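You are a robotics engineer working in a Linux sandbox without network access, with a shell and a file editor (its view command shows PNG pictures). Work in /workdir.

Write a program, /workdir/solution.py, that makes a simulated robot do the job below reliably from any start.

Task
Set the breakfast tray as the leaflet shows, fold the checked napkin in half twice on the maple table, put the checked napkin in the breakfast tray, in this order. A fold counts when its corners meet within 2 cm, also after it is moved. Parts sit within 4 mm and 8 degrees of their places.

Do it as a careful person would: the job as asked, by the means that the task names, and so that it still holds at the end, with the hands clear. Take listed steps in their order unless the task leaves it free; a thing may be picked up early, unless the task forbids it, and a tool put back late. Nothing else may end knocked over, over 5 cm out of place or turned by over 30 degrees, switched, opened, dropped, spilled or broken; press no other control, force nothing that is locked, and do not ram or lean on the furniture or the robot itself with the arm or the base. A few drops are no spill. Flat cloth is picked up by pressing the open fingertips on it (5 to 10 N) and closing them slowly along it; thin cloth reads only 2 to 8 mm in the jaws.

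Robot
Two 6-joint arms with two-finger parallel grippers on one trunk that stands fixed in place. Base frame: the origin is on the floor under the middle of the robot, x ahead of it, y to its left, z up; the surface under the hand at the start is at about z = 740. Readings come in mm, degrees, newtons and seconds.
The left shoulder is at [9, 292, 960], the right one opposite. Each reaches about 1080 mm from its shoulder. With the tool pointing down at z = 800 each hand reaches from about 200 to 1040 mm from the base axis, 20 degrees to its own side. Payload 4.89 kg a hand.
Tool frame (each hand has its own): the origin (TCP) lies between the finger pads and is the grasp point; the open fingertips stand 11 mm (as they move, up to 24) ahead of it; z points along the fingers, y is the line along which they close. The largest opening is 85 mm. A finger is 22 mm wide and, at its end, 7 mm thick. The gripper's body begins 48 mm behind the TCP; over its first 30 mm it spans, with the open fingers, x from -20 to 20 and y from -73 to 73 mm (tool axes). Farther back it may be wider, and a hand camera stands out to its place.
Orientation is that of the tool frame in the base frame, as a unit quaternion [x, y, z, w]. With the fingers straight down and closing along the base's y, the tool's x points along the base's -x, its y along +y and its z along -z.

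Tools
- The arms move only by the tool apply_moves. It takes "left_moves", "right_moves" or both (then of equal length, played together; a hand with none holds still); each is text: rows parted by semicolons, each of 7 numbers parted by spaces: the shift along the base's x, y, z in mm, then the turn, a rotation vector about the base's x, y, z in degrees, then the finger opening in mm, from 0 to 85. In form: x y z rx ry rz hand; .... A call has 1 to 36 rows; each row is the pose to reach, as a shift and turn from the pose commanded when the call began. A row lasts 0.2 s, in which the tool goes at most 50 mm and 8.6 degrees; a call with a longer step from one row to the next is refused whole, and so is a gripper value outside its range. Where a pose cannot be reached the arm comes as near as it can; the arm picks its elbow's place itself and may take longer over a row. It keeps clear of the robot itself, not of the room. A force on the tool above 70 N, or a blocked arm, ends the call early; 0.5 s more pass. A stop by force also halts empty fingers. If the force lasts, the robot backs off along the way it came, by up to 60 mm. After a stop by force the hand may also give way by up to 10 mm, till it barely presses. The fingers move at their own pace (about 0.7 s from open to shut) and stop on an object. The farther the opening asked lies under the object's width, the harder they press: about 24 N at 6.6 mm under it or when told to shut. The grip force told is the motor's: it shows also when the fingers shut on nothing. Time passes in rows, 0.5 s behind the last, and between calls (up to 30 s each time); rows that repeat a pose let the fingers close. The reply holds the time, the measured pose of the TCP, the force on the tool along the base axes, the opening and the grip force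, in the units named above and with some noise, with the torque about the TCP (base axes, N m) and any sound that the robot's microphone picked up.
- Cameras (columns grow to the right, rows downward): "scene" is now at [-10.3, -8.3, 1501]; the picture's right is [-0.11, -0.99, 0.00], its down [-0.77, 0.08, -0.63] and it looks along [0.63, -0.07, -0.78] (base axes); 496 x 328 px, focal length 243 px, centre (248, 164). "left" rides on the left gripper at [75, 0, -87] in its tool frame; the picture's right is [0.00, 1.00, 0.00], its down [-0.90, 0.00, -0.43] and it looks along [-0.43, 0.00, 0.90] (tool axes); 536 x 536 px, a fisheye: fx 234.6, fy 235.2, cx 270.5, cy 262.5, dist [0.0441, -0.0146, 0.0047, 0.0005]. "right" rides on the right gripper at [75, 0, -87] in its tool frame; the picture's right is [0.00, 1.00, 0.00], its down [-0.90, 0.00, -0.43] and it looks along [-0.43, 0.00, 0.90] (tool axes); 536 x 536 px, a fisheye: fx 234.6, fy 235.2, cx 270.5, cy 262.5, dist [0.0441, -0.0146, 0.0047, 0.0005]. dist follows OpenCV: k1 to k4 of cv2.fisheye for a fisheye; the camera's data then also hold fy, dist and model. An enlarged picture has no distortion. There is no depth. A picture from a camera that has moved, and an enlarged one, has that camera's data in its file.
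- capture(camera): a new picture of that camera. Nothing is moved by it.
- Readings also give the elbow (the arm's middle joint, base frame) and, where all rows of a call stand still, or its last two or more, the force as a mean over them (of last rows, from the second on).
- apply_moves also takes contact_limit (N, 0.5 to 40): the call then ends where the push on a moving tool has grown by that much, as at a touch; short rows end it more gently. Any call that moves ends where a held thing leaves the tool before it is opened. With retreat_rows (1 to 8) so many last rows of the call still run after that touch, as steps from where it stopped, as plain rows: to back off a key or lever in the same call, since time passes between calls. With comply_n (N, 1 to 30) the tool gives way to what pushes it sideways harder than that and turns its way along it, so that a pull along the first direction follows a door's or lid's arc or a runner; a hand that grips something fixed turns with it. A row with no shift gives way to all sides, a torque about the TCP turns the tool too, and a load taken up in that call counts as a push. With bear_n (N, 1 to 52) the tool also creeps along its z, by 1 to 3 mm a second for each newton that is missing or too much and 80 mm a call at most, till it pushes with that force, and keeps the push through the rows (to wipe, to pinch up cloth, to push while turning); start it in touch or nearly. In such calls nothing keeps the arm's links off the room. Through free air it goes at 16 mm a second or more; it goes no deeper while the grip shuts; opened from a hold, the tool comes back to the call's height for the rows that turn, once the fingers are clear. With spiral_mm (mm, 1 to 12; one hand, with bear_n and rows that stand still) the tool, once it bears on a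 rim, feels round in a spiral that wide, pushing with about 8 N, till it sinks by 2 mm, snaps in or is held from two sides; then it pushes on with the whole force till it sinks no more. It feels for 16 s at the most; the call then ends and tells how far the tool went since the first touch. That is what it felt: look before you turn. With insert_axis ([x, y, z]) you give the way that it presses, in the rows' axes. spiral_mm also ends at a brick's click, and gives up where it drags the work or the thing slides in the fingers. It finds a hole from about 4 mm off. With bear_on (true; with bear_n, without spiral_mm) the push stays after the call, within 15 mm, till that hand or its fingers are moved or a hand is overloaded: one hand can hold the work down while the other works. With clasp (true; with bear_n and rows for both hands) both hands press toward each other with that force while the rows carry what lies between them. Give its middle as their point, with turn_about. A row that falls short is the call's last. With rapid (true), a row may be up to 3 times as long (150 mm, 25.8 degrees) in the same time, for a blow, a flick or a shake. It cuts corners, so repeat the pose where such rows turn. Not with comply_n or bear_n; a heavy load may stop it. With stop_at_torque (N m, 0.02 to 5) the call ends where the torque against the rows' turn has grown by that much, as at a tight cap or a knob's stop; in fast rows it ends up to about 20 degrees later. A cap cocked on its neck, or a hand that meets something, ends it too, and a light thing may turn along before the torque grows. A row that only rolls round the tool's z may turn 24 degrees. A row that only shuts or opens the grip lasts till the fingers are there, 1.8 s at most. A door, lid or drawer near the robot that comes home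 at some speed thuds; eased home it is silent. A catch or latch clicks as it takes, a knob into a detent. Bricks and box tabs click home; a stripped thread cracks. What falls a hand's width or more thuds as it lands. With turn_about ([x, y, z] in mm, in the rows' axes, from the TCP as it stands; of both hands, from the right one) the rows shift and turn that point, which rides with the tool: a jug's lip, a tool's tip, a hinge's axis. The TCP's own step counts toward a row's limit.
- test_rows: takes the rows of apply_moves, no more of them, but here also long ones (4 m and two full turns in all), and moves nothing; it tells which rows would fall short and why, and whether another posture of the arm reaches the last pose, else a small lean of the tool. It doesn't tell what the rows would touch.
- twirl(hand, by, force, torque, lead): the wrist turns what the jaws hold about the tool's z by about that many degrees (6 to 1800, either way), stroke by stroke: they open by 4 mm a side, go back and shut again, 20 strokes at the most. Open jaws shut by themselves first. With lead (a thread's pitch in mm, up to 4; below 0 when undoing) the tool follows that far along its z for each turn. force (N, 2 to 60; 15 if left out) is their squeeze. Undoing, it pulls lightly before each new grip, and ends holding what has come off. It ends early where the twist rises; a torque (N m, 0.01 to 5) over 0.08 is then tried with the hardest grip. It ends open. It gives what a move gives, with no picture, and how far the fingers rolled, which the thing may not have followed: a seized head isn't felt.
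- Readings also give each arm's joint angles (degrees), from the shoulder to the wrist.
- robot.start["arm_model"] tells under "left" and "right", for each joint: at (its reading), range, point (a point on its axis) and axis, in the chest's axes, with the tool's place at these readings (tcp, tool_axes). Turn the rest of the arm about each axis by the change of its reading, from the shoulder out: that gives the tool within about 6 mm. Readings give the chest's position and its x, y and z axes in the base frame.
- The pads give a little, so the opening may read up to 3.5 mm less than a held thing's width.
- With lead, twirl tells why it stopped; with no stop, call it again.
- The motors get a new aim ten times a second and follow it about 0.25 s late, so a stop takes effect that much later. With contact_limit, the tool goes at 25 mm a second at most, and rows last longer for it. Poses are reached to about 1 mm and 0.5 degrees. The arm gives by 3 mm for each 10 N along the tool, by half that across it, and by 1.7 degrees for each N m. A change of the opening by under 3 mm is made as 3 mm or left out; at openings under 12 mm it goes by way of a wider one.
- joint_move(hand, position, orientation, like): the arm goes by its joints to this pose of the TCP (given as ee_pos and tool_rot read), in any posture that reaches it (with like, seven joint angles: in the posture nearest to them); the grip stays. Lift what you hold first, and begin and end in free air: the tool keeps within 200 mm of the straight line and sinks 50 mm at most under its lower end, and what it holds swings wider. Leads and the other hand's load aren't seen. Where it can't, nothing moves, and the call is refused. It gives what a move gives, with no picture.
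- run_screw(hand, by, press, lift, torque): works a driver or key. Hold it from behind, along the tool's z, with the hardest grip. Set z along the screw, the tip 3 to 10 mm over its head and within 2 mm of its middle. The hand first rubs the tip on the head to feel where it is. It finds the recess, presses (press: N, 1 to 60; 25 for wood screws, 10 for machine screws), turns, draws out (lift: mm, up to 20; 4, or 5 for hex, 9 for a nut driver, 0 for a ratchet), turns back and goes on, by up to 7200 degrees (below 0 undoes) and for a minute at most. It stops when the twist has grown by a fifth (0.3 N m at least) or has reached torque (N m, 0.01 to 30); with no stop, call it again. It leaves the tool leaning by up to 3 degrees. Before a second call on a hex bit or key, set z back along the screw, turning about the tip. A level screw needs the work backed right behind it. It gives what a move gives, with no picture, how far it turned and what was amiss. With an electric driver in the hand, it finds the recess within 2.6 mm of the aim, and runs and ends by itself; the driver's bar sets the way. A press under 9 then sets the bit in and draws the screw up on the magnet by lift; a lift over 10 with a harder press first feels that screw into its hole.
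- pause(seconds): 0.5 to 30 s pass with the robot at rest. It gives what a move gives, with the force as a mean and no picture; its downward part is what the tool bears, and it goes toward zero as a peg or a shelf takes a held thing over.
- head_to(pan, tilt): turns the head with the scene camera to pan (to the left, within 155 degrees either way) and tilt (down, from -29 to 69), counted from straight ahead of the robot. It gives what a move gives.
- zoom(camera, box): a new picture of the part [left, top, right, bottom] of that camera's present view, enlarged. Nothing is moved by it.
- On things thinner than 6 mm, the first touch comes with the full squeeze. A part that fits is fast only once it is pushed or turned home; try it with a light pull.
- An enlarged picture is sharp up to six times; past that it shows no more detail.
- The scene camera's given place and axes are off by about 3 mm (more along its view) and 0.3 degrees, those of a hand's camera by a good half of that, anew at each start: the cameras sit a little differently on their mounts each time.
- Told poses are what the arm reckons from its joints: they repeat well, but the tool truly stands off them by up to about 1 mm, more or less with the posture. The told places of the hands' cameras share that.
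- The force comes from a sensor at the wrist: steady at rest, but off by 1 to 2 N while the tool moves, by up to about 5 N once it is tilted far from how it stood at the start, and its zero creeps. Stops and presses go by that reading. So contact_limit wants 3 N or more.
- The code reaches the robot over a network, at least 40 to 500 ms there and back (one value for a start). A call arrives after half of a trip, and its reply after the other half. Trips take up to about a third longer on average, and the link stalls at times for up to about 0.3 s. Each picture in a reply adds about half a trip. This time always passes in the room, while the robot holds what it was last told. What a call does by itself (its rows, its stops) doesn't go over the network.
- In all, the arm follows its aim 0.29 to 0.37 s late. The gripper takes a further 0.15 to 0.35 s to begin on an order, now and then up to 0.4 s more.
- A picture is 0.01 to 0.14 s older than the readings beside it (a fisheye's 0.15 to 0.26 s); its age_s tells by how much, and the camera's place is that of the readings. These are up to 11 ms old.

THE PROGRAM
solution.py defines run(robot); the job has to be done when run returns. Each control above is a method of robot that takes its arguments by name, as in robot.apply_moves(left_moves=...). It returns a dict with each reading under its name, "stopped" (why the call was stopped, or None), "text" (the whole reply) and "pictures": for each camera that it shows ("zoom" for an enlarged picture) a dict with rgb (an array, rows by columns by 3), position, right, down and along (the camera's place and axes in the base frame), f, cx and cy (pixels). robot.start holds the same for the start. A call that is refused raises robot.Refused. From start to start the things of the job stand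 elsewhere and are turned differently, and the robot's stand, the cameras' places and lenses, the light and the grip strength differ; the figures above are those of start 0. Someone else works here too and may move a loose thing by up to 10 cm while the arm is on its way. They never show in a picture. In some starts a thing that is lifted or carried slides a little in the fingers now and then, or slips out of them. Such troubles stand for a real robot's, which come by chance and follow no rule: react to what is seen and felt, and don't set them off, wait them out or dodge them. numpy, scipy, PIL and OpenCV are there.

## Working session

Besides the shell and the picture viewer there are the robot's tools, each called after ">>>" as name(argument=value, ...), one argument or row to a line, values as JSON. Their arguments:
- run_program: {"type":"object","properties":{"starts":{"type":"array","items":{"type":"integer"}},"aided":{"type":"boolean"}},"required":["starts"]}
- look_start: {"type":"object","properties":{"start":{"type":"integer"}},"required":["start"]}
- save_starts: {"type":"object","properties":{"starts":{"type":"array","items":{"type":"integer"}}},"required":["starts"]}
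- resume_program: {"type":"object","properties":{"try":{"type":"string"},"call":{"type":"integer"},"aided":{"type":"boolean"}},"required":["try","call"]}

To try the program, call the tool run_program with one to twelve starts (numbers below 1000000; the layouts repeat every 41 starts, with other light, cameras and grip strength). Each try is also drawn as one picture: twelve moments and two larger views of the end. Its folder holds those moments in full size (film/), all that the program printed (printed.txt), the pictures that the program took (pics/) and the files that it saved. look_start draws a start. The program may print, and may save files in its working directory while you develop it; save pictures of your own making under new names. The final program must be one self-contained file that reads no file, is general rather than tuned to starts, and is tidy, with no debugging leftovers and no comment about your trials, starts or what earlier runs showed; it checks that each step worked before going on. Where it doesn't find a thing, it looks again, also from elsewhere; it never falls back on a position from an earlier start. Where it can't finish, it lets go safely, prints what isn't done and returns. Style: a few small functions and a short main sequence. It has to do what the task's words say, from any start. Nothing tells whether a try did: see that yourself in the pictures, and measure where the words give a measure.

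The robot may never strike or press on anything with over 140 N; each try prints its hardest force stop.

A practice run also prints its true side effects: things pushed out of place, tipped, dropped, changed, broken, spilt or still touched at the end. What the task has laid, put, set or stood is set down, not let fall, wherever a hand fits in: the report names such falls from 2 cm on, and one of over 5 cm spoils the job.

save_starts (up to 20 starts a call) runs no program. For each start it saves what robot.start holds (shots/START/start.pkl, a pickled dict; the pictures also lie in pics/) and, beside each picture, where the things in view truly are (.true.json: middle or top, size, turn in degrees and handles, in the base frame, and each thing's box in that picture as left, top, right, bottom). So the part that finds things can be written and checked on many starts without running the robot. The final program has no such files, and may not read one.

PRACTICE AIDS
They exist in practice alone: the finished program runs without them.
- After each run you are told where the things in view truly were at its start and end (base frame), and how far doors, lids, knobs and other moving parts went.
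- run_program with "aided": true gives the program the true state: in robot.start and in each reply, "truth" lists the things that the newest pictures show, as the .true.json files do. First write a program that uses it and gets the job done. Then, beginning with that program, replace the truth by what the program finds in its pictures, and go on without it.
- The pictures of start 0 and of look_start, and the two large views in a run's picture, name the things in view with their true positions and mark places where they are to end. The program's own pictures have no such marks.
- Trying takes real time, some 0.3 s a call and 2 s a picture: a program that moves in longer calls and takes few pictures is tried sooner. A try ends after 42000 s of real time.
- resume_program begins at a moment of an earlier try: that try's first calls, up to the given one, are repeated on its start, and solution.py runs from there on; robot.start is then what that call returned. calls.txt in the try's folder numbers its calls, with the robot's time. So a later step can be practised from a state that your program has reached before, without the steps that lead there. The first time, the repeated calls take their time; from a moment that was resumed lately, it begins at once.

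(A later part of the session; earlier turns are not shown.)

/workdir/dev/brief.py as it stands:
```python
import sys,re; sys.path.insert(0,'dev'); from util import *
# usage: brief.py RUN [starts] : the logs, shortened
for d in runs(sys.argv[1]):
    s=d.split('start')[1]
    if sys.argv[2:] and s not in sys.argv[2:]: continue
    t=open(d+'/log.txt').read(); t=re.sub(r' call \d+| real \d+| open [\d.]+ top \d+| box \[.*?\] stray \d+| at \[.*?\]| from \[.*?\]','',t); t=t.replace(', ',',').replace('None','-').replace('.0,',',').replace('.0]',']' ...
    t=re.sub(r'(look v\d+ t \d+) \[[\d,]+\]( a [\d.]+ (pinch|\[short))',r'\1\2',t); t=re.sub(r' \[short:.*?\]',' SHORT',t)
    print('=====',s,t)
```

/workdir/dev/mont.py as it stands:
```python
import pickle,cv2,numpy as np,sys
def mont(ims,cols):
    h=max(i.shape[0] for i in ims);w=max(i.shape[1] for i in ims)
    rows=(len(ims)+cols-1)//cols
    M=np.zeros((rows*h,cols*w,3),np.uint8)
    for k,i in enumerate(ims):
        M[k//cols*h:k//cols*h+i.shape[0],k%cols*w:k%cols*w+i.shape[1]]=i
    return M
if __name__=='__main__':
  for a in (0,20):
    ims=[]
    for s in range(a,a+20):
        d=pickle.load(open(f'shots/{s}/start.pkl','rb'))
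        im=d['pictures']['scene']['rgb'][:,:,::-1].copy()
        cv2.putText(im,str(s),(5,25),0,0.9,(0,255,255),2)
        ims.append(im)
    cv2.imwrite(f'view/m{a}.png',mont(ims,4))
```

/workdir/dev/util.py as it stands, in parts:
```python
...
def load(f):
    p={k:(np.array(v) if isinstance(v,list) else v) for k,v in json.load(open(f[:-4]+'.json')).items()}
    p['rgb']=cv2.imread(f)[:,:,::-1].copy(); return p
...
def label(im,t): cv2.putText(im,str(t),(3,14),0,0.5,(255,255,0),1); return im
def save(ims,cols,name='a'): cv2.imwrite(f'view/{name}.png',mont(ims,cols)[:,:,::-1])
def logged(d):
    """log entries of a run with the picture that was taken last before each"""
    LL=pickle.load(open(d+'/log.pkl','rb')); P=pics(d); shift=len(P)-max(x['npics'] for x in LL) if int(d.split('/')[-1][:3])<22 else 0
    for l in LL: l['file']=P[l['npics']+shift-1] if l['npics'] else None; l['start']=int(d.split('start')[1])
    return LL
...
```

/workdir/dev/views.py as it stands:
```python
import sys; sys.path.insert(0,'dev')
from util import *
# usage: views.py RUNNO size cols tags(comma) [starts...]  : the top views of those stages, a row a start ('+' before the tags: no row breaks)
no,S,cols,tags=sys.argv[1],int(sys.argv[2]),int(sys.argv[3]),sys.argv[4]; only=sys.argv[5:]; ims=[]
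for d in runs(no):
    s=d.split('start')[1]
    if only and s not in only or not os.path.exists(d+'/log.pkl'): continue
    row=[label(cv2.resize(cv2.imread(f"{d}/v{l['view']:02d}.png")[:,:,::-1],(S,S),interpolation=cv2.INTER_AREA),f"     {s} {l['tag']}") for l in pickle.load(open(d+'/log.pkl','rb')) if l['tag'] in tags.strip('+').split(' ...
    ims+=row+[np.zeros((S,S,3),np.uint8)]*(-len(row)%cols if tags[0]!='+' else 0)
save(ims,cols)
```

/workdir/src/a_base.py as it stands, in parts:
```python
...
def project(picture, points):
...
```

View /workdir/view/a.png

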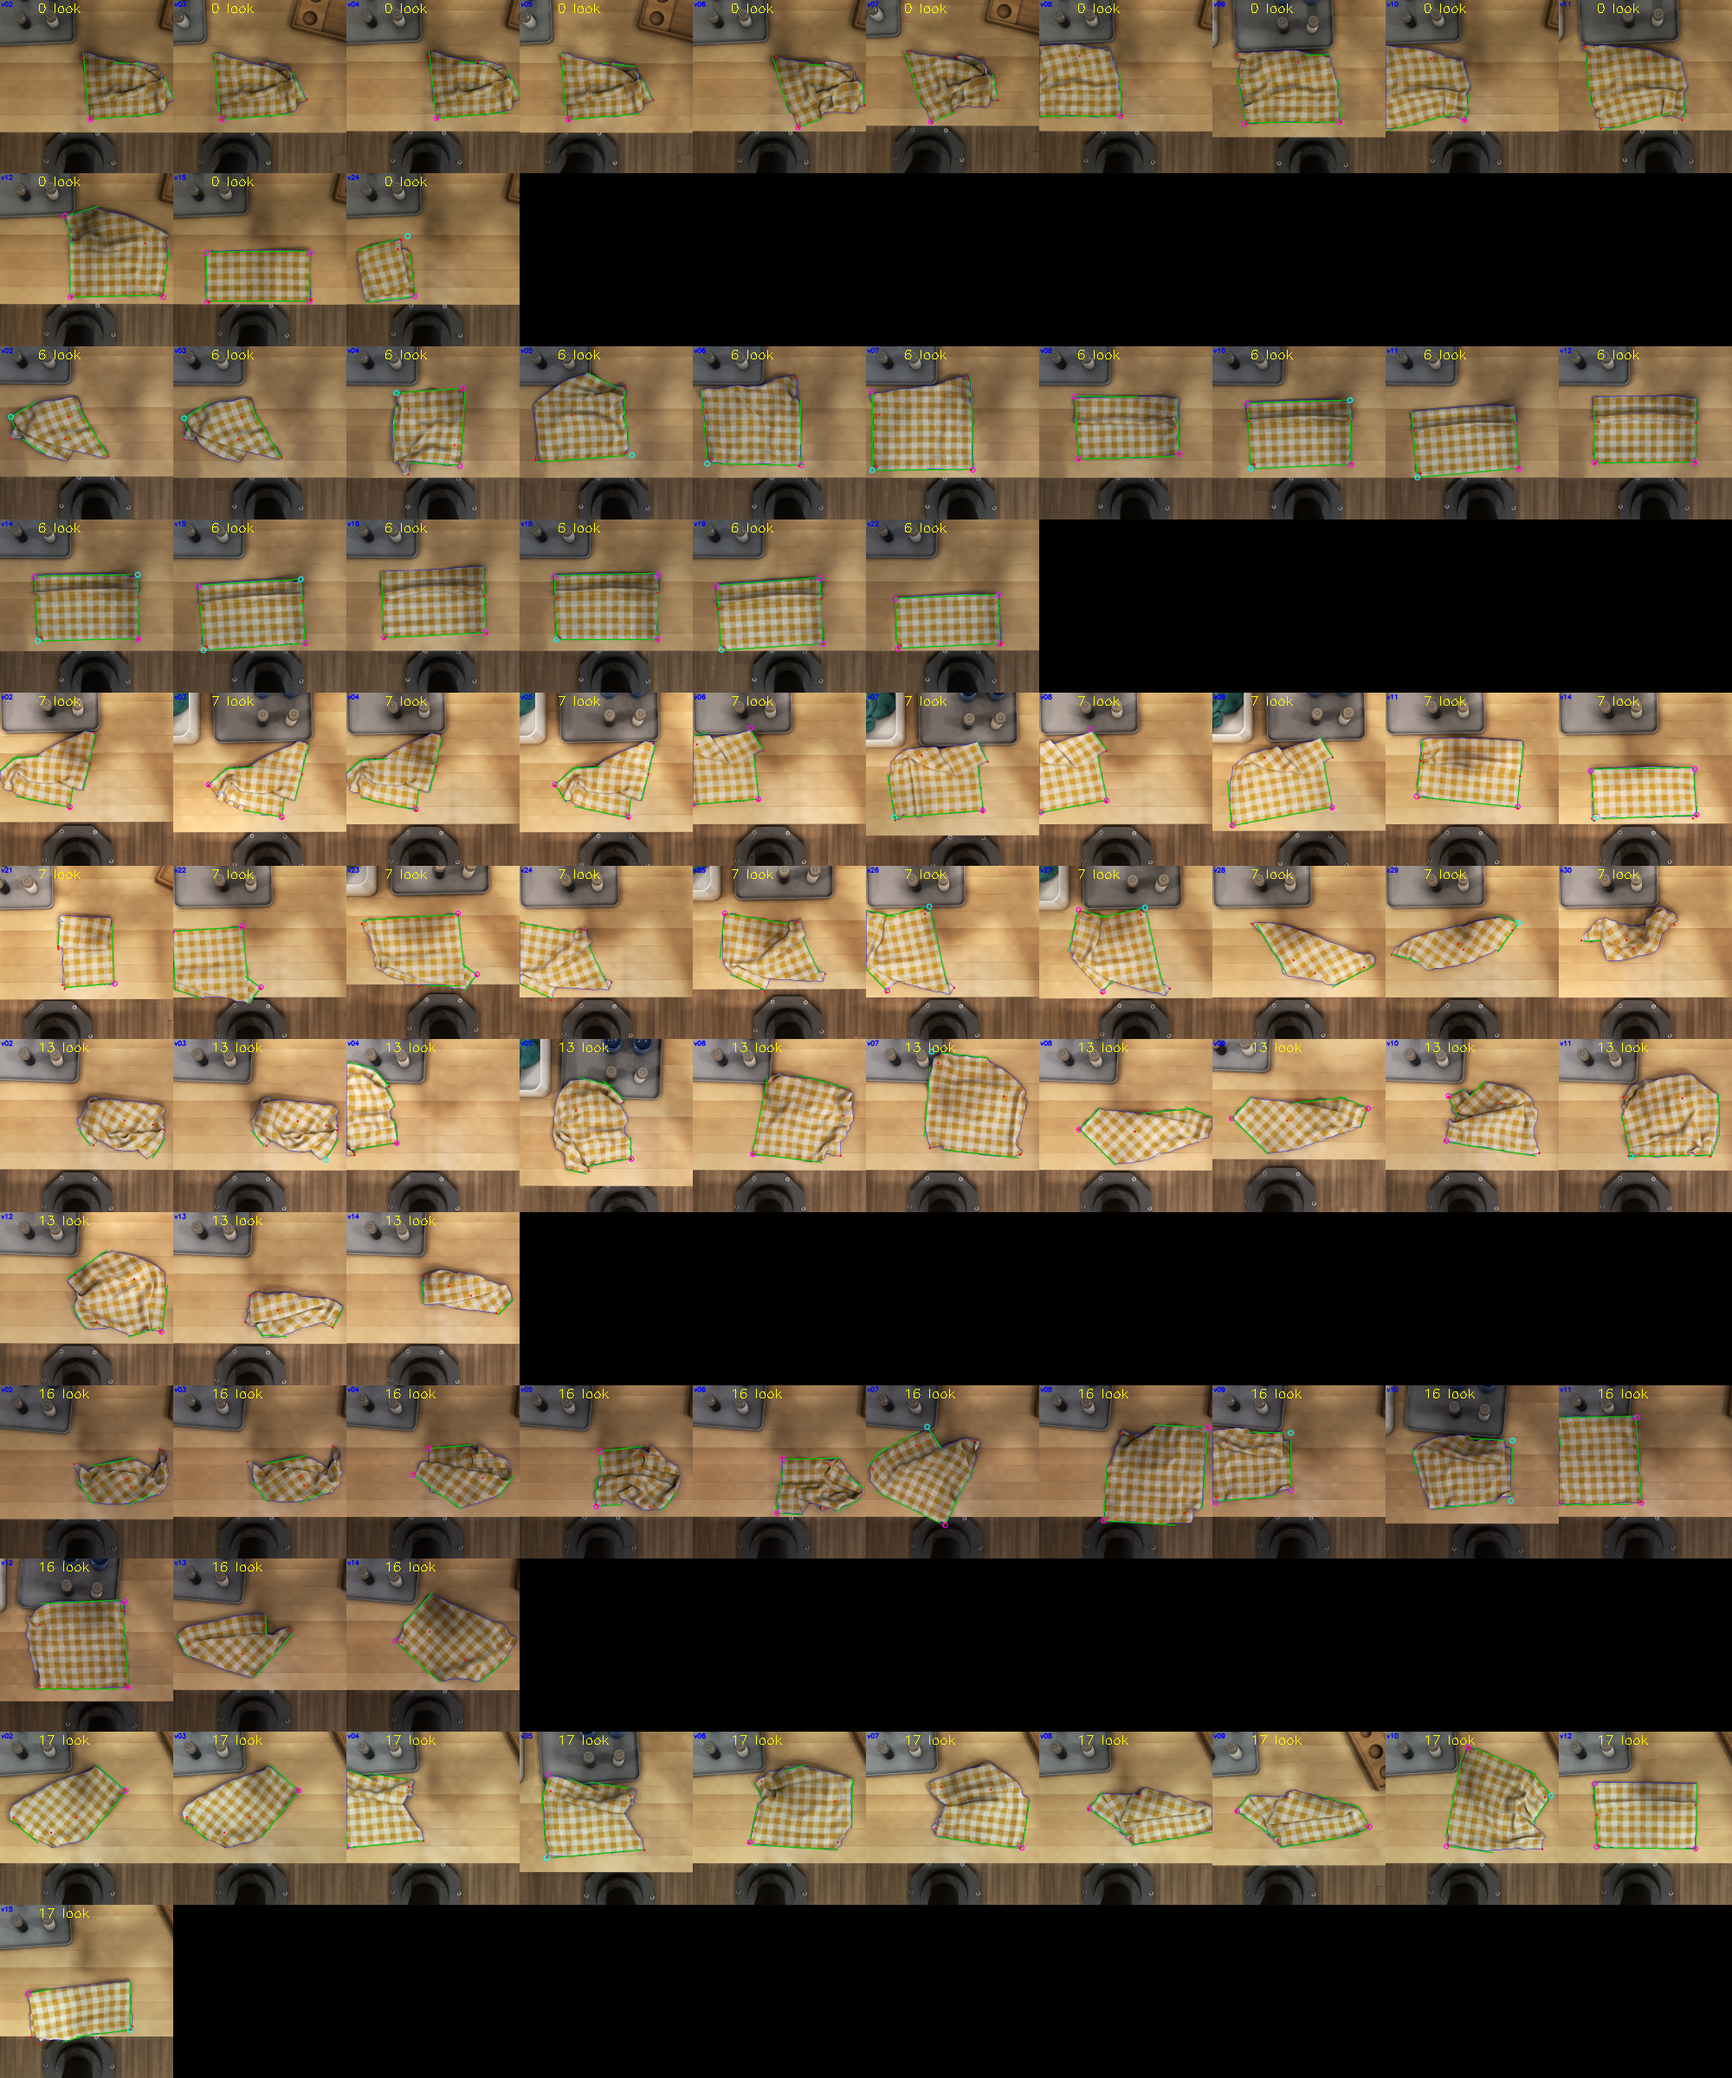

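```bash
cd /workdir; python dev/brief.py 025 20 22 25 27 30 33 | grep -v '^  \|^END le\|^$\|^TypeE'; python dev/views.py 025 200 10 +look 20 22 25 27 30 33
```

```text
===== 20 
check v1 t 10 [107,50,210,148,154,168] a 0.27 pinch [5.2] pinch [1.9] un [1.9] trail right
look v2 t 49 [115,277,215,226,392,127] a 0.39
look v3 t 52 a 0.39 pinch [1.5] un [1.5] trail right
look v4 t 78 a 0.35 pinch [1.5] un [1.5] trail right
look v5 t 103 a 0.43 pinch [8.5,7] un [3,1.5] hold 108 p-45 flaws [20,-] turn 27/27 LAY
look v6 t 134 a 0.32 pinch [1.9] un [1.9] trail right
look v7 t 160 a 0.42 pinch [4.8,1.9] un [1.9,1.9] hold 128 p-2 flaws [20,-] turn -179/1 LAY
look v8 t 192 a 0.31 pinch [4.1,3] un [1.9,2.2] hold 132 p179 flaws [3,-] turn -53/-53 LAY
look v9 t 225 a 0.41 pinch [5.9,3] un [3,3] hold 113 p-45 flaws [-,20] turn 2/2 LAY
look v10 t 256 [192,150,178,189,319,34] a 0.19
look v11 t 258 a 0.30 pinch [4.4] pinch [3.7] pinch [3.3] un [2.2] trail right
look v12 t 307 a 0.30 pinch [2.2,4.8] un [2.2,1.9] hold 138 p172 flaws [1,-] turn -60/-60 LAY
look v13 t 340 a 0.78 pinch [5.9,3.3] un [1.9,1.5] hold 138 p170 flaws [4,-] turn -81/-81 LAY
look v14 t 374 a 0.79 pinch [1.9,1.9] un [1.9,1.9] hold 138 p139 flaws [8,-] turn -9/-9 LAY
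look v15 t 405 a 0.69 pinch [1.9] un [1.9] trail right
look v16 t 430 [244,197,182,184,102,379] a 0.68
END Enough()
 t 434.6
===== 22 
check v1 t 9 [116,20,155,156,106,140] a 0.21 pinch [8.7] pinch [4.2] un [4.2] trail right
look v2 t 49 [106,202,129,175,243,199] a 0.37
look v3 t 52 [106,202,129,175,243,199] a 0.36
look v4 t 54 [106,202,129,175,243,199] a 0.37
look v5 t 57 a 0.36 pinch [4.9,1.9] un [2.3,1.9] hold 121 p130 flaws [2,-] turn 180/-0 LAY
look v6 t 88 a 0.43 pinch [1.5,1.9] un [1.5,1.9] hold 139 p138 flaws [-,2] turn -19/-19 LAY
look v7 t 119 [188,251,233,276,335,337] a 0.55 [[105,-129,11],[-83,-133,3],[-126,114,8],[105,147,1]]
look v8 t 122 [188,251,233,276,335,337] a 0.68 [[105,-129,11],[-83,-133,3],[-126,114,8],[105,147,1]] pinch [1.5,0] un [0] pinch [0] un [0] pinch [0] un [0]
look v9 t 168 [175,258,244,285,341,341] a 0.55 [[92,-139,11],[-84,-130,2],[-126,124,9],[118,145,1]]
look v10 t 171 [175,258,244,285,341,341] a 0.68 [[92,-139,11],[-84,-130,2],[-126,124,9],[118,145,1]] pinch [1.9,0] un [0] pinch [0] un [0] pinch [3.4] un [1.9,1.9] hold 135 p190 flaws [-,1] turn 8/8 LAY
look v11 t 225 [205,122,265,208,282,283] a 0.53
look v12 t 228 a 0.64 pinch [2.3,1.9] un [1.9,1.9] hold 137 p194 flaws [-,3] turn 1/1 LAY
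look v13 t 259 [233,179,149,249,292,272] a 0.56 [[-95,144,4],[124,64,1],[60,-103,1],[-89,-105,1]]
look v14 t 262 [233,179,149,249,292,272] a 0.64
 pre-l t 268 w [0,85.1] [236,179,149,258,299,272] [[-94,151,6],[124,62,1],[60,-105,1],[-89,-107,1]]
 post-l t 273 w [56.6,85.1] [255,185,158,285,329,282] [[-108,166,4],[126,64,1],[70,-112,1],[-88,-118,1]]
look v15 t 276 [255,185,158,285,329,282] a 0.56
look v16 t 279 a 0.71 pinch [6.8,1.5] hold 261 p384 flaws [3,6] turn 4/4 >262 w [1.5,1.5]
half v17 t 300 [197,284,185,279,357,323] w [1.5,1.5] seen - true [[209,144,96],[37,131,1],[35,-153,3],[198,-135,88]] un [1.5,1.5]
look v18 t 310 [121,284,110,269,315,284] a 0.69 [[64,141,2],[-57,135,1],[-58,-149,3],[50,-128,1]]
 pre-l t 317 w [0,84.7] [121,284,110,269,315,284] [[64,141,2],[-57,135,1],[-58,-149,3],[50,-128,1]]
 post-l t 322 w [56.2,84.7] [123,292,109,269,314,292] [[61,141,2],[-62,140,1],[-53,-152,3],[53,-128,1]]
look v19 t 325 [123,292,109,269,314,292] a 0.71 [[61,141,2],[-62,140,1],[-53,-152,3],[53,-128,1]] pinch [1.9,1.9] hold 266 p389 flaws [5,3] turn 3/3 >263 w [1.9,1.9]
half v21 t 345 [197,288,193,285,351,342] w [1.9,1.9] seen [[31,147],[24,-139]] true [[30,148,1],[206,143,90],[201,-145,92],[31,-137,1]]
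 held-l t 349 w [1.9,1.9] [20,289,8,285,289,286] [[-8,144,1],[12,144,1],[2,-146,2],[-5,-142,1]] un [1.9,1.9]
 pre-l t 361 w [0,0] [3,290,12,288,289,289] [[-1,144,1],[2,145,1],[-6,-145,7],[4,-144,1]]
 post-l t 367 w [56.2,55.5] [2,296,12,296,297,295] [[0,148,1],[-2,148,1],[-5,-148,0],[7,-148,1]]
look v22 t 370 [2,296,12,296,297,295] a 0.50 [[0,148,1],[-2,148,1],[-5,-148,0],[7,-148,1]] pinch [1.5,1.9] hold 264 p350 flaws [2,10] turn 179/-1 >260 w [1.5,1.9] un [1.5,1.9]
look v23 t 400 [34,291,75,294,322,261] a 0.34 [[-4,161,1],[-10,128,1],[42,-158,5],[-28,-132,1]] pinch [1.5] un [1.5] trail right
look v24 t 426 a 0.58 pinch [1.9,1.5] un [1.9,1.5] hold 132 p156 flaws [3,-] turn 2/2 LAY
look v25 t 458 [231,189,94,140,142,278] a 0.52
END Enough()
 t 461.6
===== 25 
check v1 t 8 [102,26,161,167,98,136] a 0.22 pinch [4.8] pinch [8] pinch [2.5] un [2.5] trail right
look v2 t 54 [165,53,133,77,144,175] a 0.35
look v3 t 57 [165,53,133,77,144,175] a 0.35
look v4 t 59 [165,53,133,77,144,175] a 0.35
look v5 t 60 a 0.35 pinch [4.5] pinch [1.5] un [1.5] trail right
look v6 t 95 [232,263,149,151,71,382] a 0.48
look v7 t 97 a 0.48 pinch [2,3.2] un [2,2.5] hold 130 p144 flaws [2,-] turn -27/-27 LAY
look v8 t 125 [119,204,139,270,258,277] a 0.39 [[-18,141,9],[85,86,31],[35,-111,14],[-103,-115,1]] pinch [5.2,1.5] [STOP: stopped in row 3 (left hand): the held thing left the tool; the comman]
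look v9 t 142 a 0.33 pinch [5.5] pinch [5.5] pinch [2.5] un [2.5] trail right
look v10 t 189 a 0.49 pinch [8,2] un [8,2] hold 128 p151 flaws [4,-] turn 144/-36 LAY
look v11 t 218 a 0.65 pinch [1.5,2] un [1.5,2] hold 133 p183 flaws [-,2] turn 6/6 LAY
look v12 t 246 [281,206,183,176,260,330] a 0.47
look v13 t 248 [281,206,183,176,260,330] a 0.61
 pre-r t 253 w [85.2,0] [282,206,183,179,262,330] [[-79,-126,14],[-106,154,1],[85,78,1],[99,-104,11]]
 post-r t 258 w [85.2,56.5] [293,221,197,207,308,335] [[-91,-145,11],[-117,147,1],[98,98,4],[111,-99,2]]
look v14 t 260 [293,221,197,207,308,335] a 0.57
look v15 t 262 a 0.67 pinch [2,2] hold 259 p386 flaws [3,3] turn 4/4 >263 w [2,2]
half v16 t 280 [292,191,272,187,331,347] w [2,2] seen - true [[197,-149,99],[203,143,91],[36,123,1],[38,-149,1]] un [2,2]
look v17 t 289 [285,102,273,102,288,306] a 0.65 [[52,-138,10],[50,148,3],[-51,132,1],[-50,-142,1]]
 pre-l t 295 w [0,85.2] [285,102,275,102,290,306] [[52,-138,10],[50,147,3],[-51,133,1],[-50,-142,1]]
 post-l t 300 w [56,85.2] [286,103,284,102,300,305] [[62,-137,10],[39,148,3],[-63,136,-2],[-39,-147,1]]
look v18 t 302 [286,103,284,102,300,305] a 0.66 [[62,-137,10],[39,148,3],[-63,136,-2],[-39,-147,1]] pinch [1.5,2] un [2,2] hold 127 p173 flaws [-,4] turn 6/6 LAY
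look v19 t 330 [181,226,127,260,264,304] a 0.49
look v20 t 331 a 0.63 pinch [1.5,2] un [1.5,2] hold 140 p192 flaws [-,3] turn 1/1 LAY
look v21 t 360 [278,150,163,171,284,248] a 0.50
look v22 t 362 a 0.68 pinch [2,2] hold 243 p386 flaws [4,2] turn 7/7 >251 w [1.5,2]
half v23 t 381 [285,178,277,188,337,334] w [1.5,2] seen - true [[209,143,98],[197,-142,97],[39,-136,15],[48,141,1]] un [1.5,2]
look v24 t 390 [285,98,280,95,298,300] a 0.64 [[60,137,2],[36,-147,4],[-60,-135,14],[-36,144,1]]
 pre-r t 396 w [85.2,0] [285,98,279,95,297,300] [[60,137,2],[36,-147,4],[-60,-134,15],[-36,144,1]]
 post-r t 400 w [85.2,56] [284,100,285,91,300,299] [[68,133,2],[26,-148,3],[-72,-133,13],[-22,147,1]]
look v25 t 403 [284,100,285,91,300,299] a 0.65 [[68,133,2],[26,-148,3],[-72,-133,13],[-22,147,1]] pinch [2,1.5] un [2,1.5] hold 135 p178 flaws [7,-] turn -10/-10 LAY
look v26 t 431 [132,198,189,264,250,305] a 0.65
END Enough()
 t 434.7
===== 27 
check v1 t 10 [118,9,180,160,109,183] a 0.23 pinch [2] un [2] trail right
look v2 t 37 [121,276,245,236,193,356] a 0.71
look v3 t 40 [121,276,245,236,193,356] a 0.70
look v4 t 43 [121,276,245,236,193,356] a 0.71
look v5 t 46 a 0.70 pinch [2,2] un [2,2] hold 147 p177 flaws [-,3] turn 48/48 LAY
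look v6 t 78 [282,176,209,185,271,331] a 0.61
look v7 t 81 a 0.73 pinch [2,2] hold 249 p391 flaws [4,2] turn 3/3 >263 w [2,2]
half v9 t 104 [286,181,292,185,353,331] w [2,2] seen [[36,146],[35,-142]] true [[202,-150,93],[195,136,90],[38,149,1],[39,-143,6]]
 held-l t 107 w [2,2] [284,14,292,11,294,282] [[7,-145,6],[3,139,2],[-7,149,1],[-3,-143,3]] un [2,2]
 pre-l t 119 w [0,0] [292,2,293,2,294,291] [[-1,-147,5],[0,145,1],[1,147,1],[0,-146,4]]
 post-l t 125 w [56,56] [298,1,299,3,298,299] [[-4,-149,2],[2,149,2],[2,149,1],[0,-150,1]]
look v10 t 128 [298,1,299,3,298,299] a 0.51 [[-4,-149,2],[2,149,2],[2,149,1],[0,-150,1]]
check v11 t 144 [298,2,298,3,297,299] a 0.52 [[0,-148,2],[-2,150,2],[-2,148,1],[4,-150,1]]
check v12 t 155 [295,2,295,2,294,296] a 0.52 [[-33,-144,-3],[31,144,2],[32,144,1],[-31,-144,-3]] tip [299. 115.] edge -1 [[1,2,-3],[65,290,2],[66,289,1],[3,1,-3]] SHORT
 scooped t 167 w [2,85.2] [291,2,287,8,290,288] [[-34,-142,17],[30,142,2],[31,140,1],[-28,-140,12]] pinch [1.6]
half v14 t 188 [233,14,231,5,233,230] w [2,1.6] seen - true [[232,74,142],[47,58,1],[40,52,11],[231,70,139]] un [2,1.6]
check v15 t 199 [117,12,120,6,124,114] a 0.33
look v16 t 202 a 0.34 SHORT pinch [6,2] un [2.4,2] hold 140 p175 flaws [1,-] turn 96/-84 LAY
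look v17 t 230 [75,50,119,12,108,86] a 0.19
 t 234.7
===== 30 
check v1 t 10 [116,30,186,174,118,157] a 0.22 pinch [4.1] pinch [2] un [2] trail right
look v2 t 46 [27,108,213,254,82,268] a 0.37
look v3 t 49 a 0.37 pinch [5.2] pinch [6.4] pinch [4.1] un [2] trail right
look v4 t 100 a 0.39 pinch [4.3,4.3] un [2,1.7] hold 127 p164 flaws [-,1] turn 112/-68 LAY
look v5 t 133 [108,281,132,283,286,325] a 0.68 [[-52,-132,7],[54,-150,1],[64,130,1],[-66,152,3]]
look v6 t 136 [108,281,132,283,286,325] a 0.66 [[-52,-132,7],[54,-150,1],[64,130,1],[-66,152,3]] pinch [2,4.1] un [2,2] hold 139 p164 flaws [7,-] turn -0/-0 LAY
look v7 t 166 a 0.58 pinch [2,2] un [2,2] hold 140 p158 flaws [8,-] turn -3/-3 LAY
look v8 t 197 a 0.63 pinch [0] pinch [2] un [2] trail right
look v9 t 236 a 0.53 pinch [2,2] un [2,2] hold 137 p102 flaws [16,-] turn 175/-5 LAY
look v10 t 268 a 0.66 pinch [2,2] hold 251 p350 flaws [3,6] turn -179/1 >262 w [2,2] un [2,2]
look v11 t 298 [290,130,275,126,318,302] a 0.61 [[63,-149,3],[64,141,3],[-66,142,3],[-62,-133,10]]
 pre-r t 305 w [85.3,0] [290,130,275,126,318,302] [[63,-149,3],[64,141,3],[-66,142,3],[-62,-133,10]]
 post-r t 310 w [85.3,56.8] [290,130,284,129,318,311] [[60,-149,3],[70,141,3],[-60,146,4],[-68,-138,12]]
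look v12 t 312 [290,130,284,129,318,311] a 0.61 [[60,-149,3],[70,141,3],[-60,146,4],[-68,-138,12]] pinch [2,2] hold 263 p385 flaws [4,7] turn -2/-2 >262 w [2,2]
half v14 t 332 [287,185,291,195,352,340] w [2,2] seen [[32,138],[34,-148]] true [[32,-150,1],[36,137,14],[200,143,97],[204,-148,92]]
 held-l t 336 w [2,2] [290,12,288,18,289,290] [[-10,-144,1],[-4,146,6],[8,144,4],[8,-144,3]] un [2,2]
 pre-l t 347 w [0,0] [291,7,287,6,288,290] [[-2,-145,1],[4,146,4],[-1,143,7],[0,-144,7]]
 post-l t 352 w [56.3,56] [298,9,294,7,293,299] [[0,-148,1],[4,150,3],[-2,146,5],[-2,-148,8]]
look v15 t 355 [298,9,294,7,293,299] a 0.51 [[0,-148,1],[4,150,3],[-2,146,5],[-2,-148,8]]
check v16 t 370 [297,8,293,7,293,297] a 0.51 [[-2,-148,1],[6,150,3],[-2,146,5],[-2,-148,8]]
check v17 t 381 [294,8,291,7,291,295] a 0.51 [[-34,-142,-4],[39,143,3],[31,141,5],[-37,-142,2]] tip [353. 117.] edge 3 [[-1,2,-4],[72,287,3],[64,285,5],[-4,2,2]]
 scooped t 394 w [2,85.3] [290,8,289,4,286,293] [[-34,-140,13],[38,142,3],[30,140,5],[-36,-142,16]] pinch [0] un [0] pinch [4.1]
half v19 t 426 [233,10,232,2,230,235] w [2,1.7] seen [[46,73],[47,-72]] true [[229,76,140],[42,63,1],[46,72,1],[230,77,142]]
 held-l t 430 w [2,1.7] [47,10,44,2,43,48] [[16,4,31],[-18,-9,1],[-14,0,1],[16,4,33]] un [1.7]
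 pre-l t 448 w [0,42] [19,9,17,9,10,25] [[0,6,4],[-6,-12,1],[-1,-4,1],[6,8,10]]
 post-l t 453 w [56.3,42] [22,10,20,9,12,29] [[0,7,3],[-6,-14,1],[0,-5,1],[6,12,9]]
check v20 t 456 [22,10,20,9,12,29] a 0.31 [[0,7,3],[-6,-14,1],[0,-5,1],[6,12,9]]
END Enough()
 t 459.5
===== 33 
check v1 t 11 [131,18,189,187,116,184] a 0.25 pinch [6.8] pinch [6] pinch [4] un [3.5] trail right
look v2 t 65 [241,3,170,131,243,168] a 0.39
look v3 t 68 [241,3,170,131,243,168] a 0.39 [[64,132,4],[-8,-98,1],[-8,-100,3],[-48,65,1]]
look v4 t 72 [241,3,170,131,243,168] a 0.39 [[64,132,4],[-8,-98,1],[-8,-100,3],[-48,65,1]]
look v5 t 75 [241,3,170,131,243,168] a 0.39 [[64,132,4],[-8,-98,1],[-8,-100,3],[-48,65,1]] pinch [3.2] pinch [2] un [2] trail right
look v6 t 116 a 0.40 pinch [6.5,4.8] [STOP: stopped in row 4 (right hand): the held thing left the tool; the comma]
look v7 t 137 a 0.41 pinch [5.2,2] un [2.8,2] hold 130 p134 flaws [-,2] turn -1/-1 LAY
look v8 t 170 [76,233,175,113,254,148] a 0.23
look v9 t 174 a 0.37 pinch [5.2] pinch [2.5] un [2.5] trail right
look v10 t 215 [257,179,159,103,119,331] a 0.51
look v11 t 218 a 0.51 pinch [8,2] [STOP: stopped in row 13 (left hand): the held thing left the tool; the comma] un [2] hold 134 p150 flaws [-,6] turn 176/-4 LAY
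look v12 t 251 a 0.40 pinch [4.8,1.2]
look v13 t 274 a 0.37 pinch [2.8] pinch [2.5] un [2.5] trail right
look v14 t 314 a 0.39 pinch [8.5,1.5] [STOP: stopped in row 3 (left hand): the held thing left the tool; the comman]
look v15 t 336 a 0.39 pinch [7.2] pinch [2] un [2] trail right
look v16 t 377 a 0.41 pinch [2,5.2] un [2,4.8] hold 142 p-52 flaws [-,20] turn 167/-13 LAY
look v17 t 411 [163,66,128,196,166,191] a 0.48
look v18 t 415 a 0.48 pinch [2,6] un [2,3.2] hold 130 p160 flaws [2,-] turn 149/-31 LAY
look v19 t 447 [224,213,215,182,347,230] a 0.70
END Enough()
 t 452.2
```

View /workdir/view/a.png

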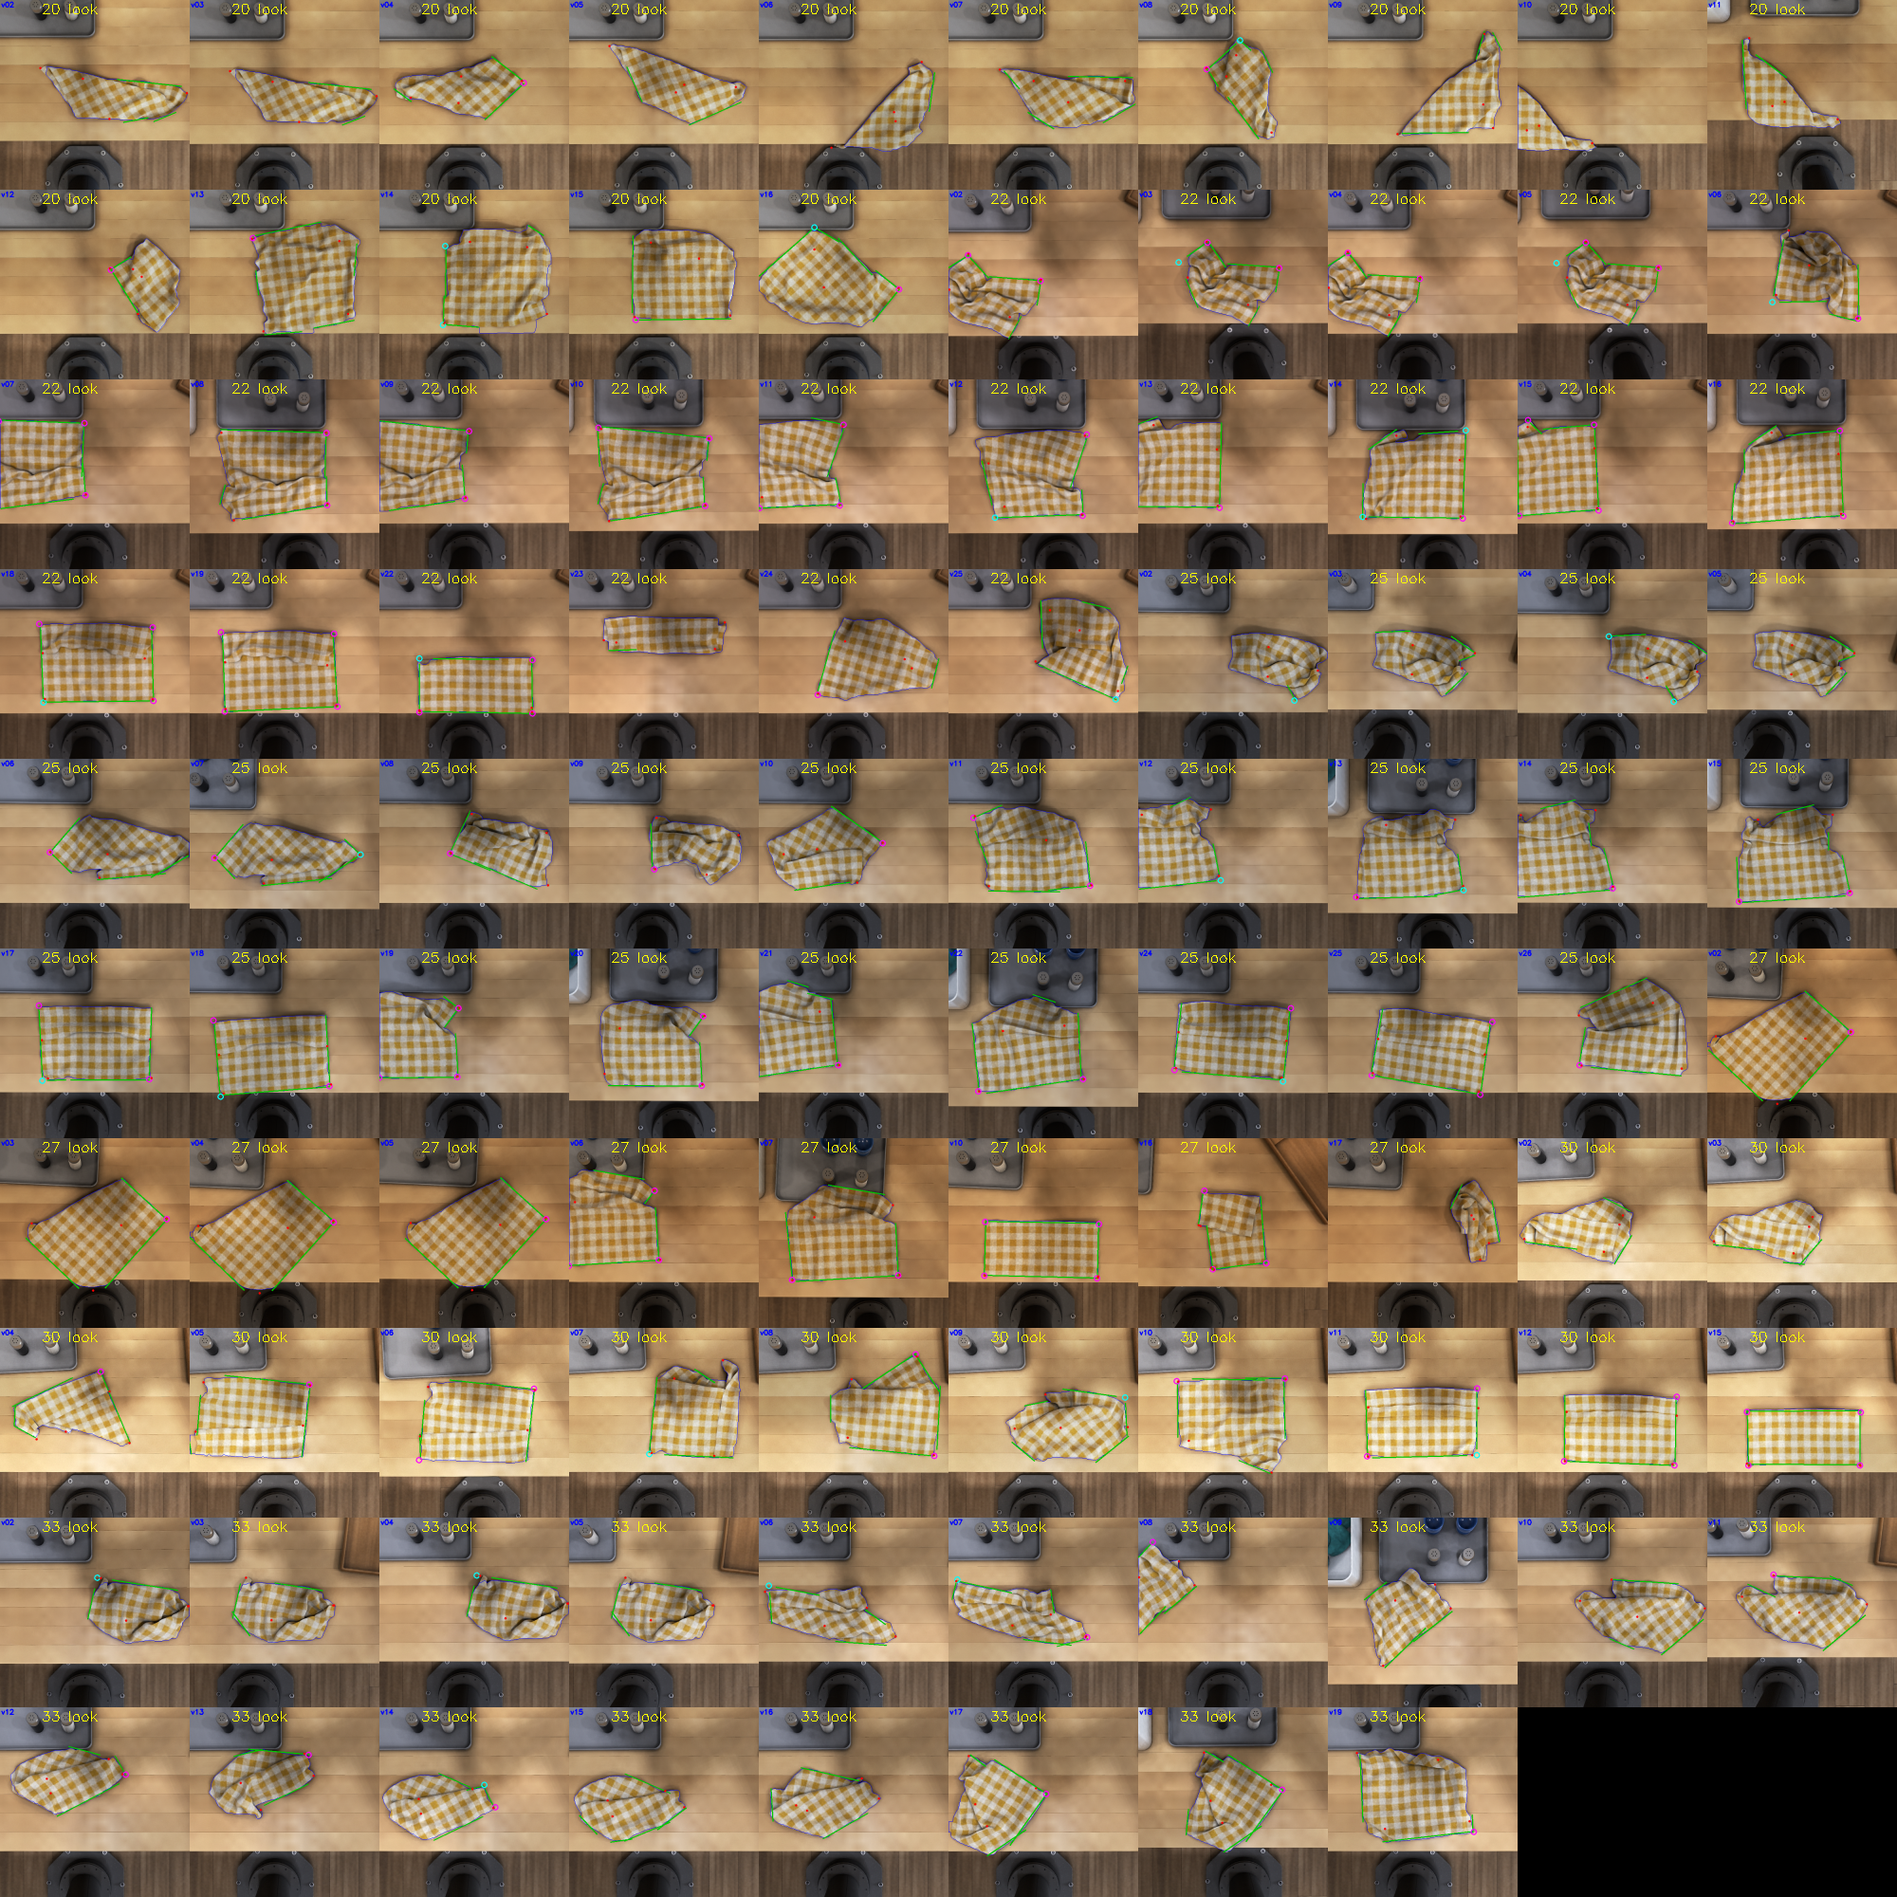

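```bash
cd /workdir; cat > dev/close.py <<'E'
import sys; sys.path.insert(0,'dev'); sys.path.insert(0,'.')
from util import *; import solution as S
# usage: close.py RUN size cols tagregex start:t0-t1 ... : the close-ups with the true corners
no,Z,cols,rx=sys.argv[1],int(sys.argv[2]),int(sys.argv[3]),sys.argv[4]; ims=[]
for a in sys.argv[5:]:
    s,_,r=a.partition(':'); t0,t1=map(int,(r or '0-9999').split('-'))
    for l in logged(f'runs/{no}_start{s}'):
        if not re.fullmatch(rx,l['tag']) or not t0<=l['t']<=t1: continue
        p=load(l['file']); im=p['rgb'].copy(); C=np.array(l['N']['own_corners']); uv=S.project(p,C)
        k=Z/max(im.shape[:2]); im=cv2.resize(im,None,fx=k,fy=k,interpolation=cv2.INTER_AREA); im=np.clip(im*(200/np.percentile(im,97)),0,255).astype(np.uint8)
        for j,q in enumerate(uv*k):
            if np.abs(q).max()<2*Z: cv2.circle(im,tuple(int(v) for v in q),3,[(255,0,0),(0,200,0),(0,0,255),(255,0,255)][j],-1)
        o=np.zeros((Z,Z,3),np.uint8); o[:im.shape[0],:im.shape[1]]=im; ims.append(label(o,f"{s} {l['tag']} t{l['t']:.0f}"))
save(ims,cols)
E
python dev/close.py 025 330 6 '(pre|post)-.' 6:170-340 7:70-90 25:250-405 30:300-315 22:265-325
```

```text
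(no output)
```

View /workdir/view/a.png

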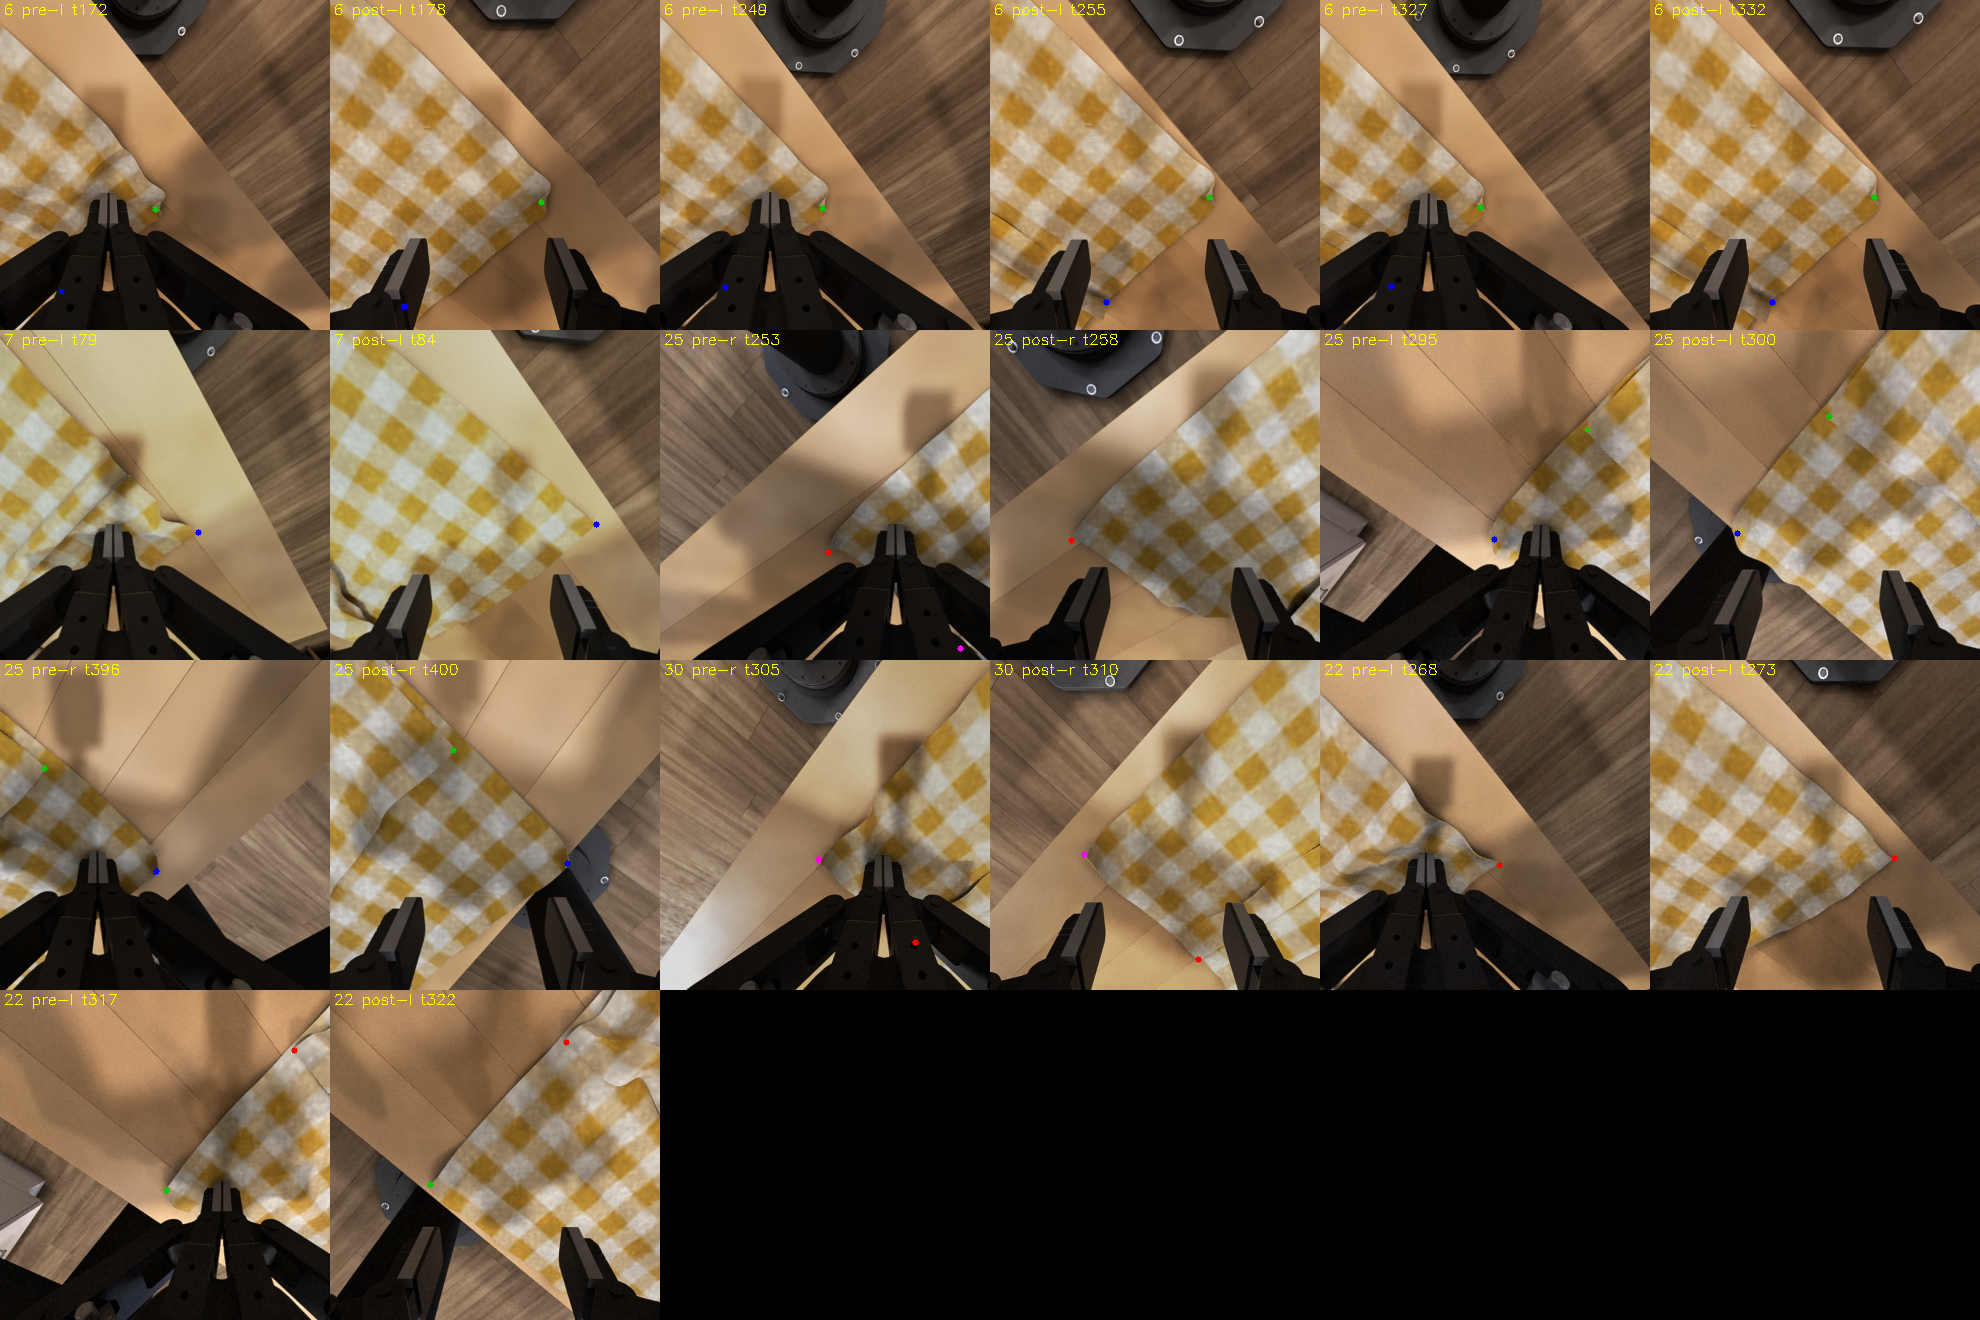

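```bash
cd /workdir
python dev/close.py 025 390 5 'half|held-.|pre-l|scooped' 0:250-335 30:390-450 7:205-235 27:160-190
```

```text
(no output)
```

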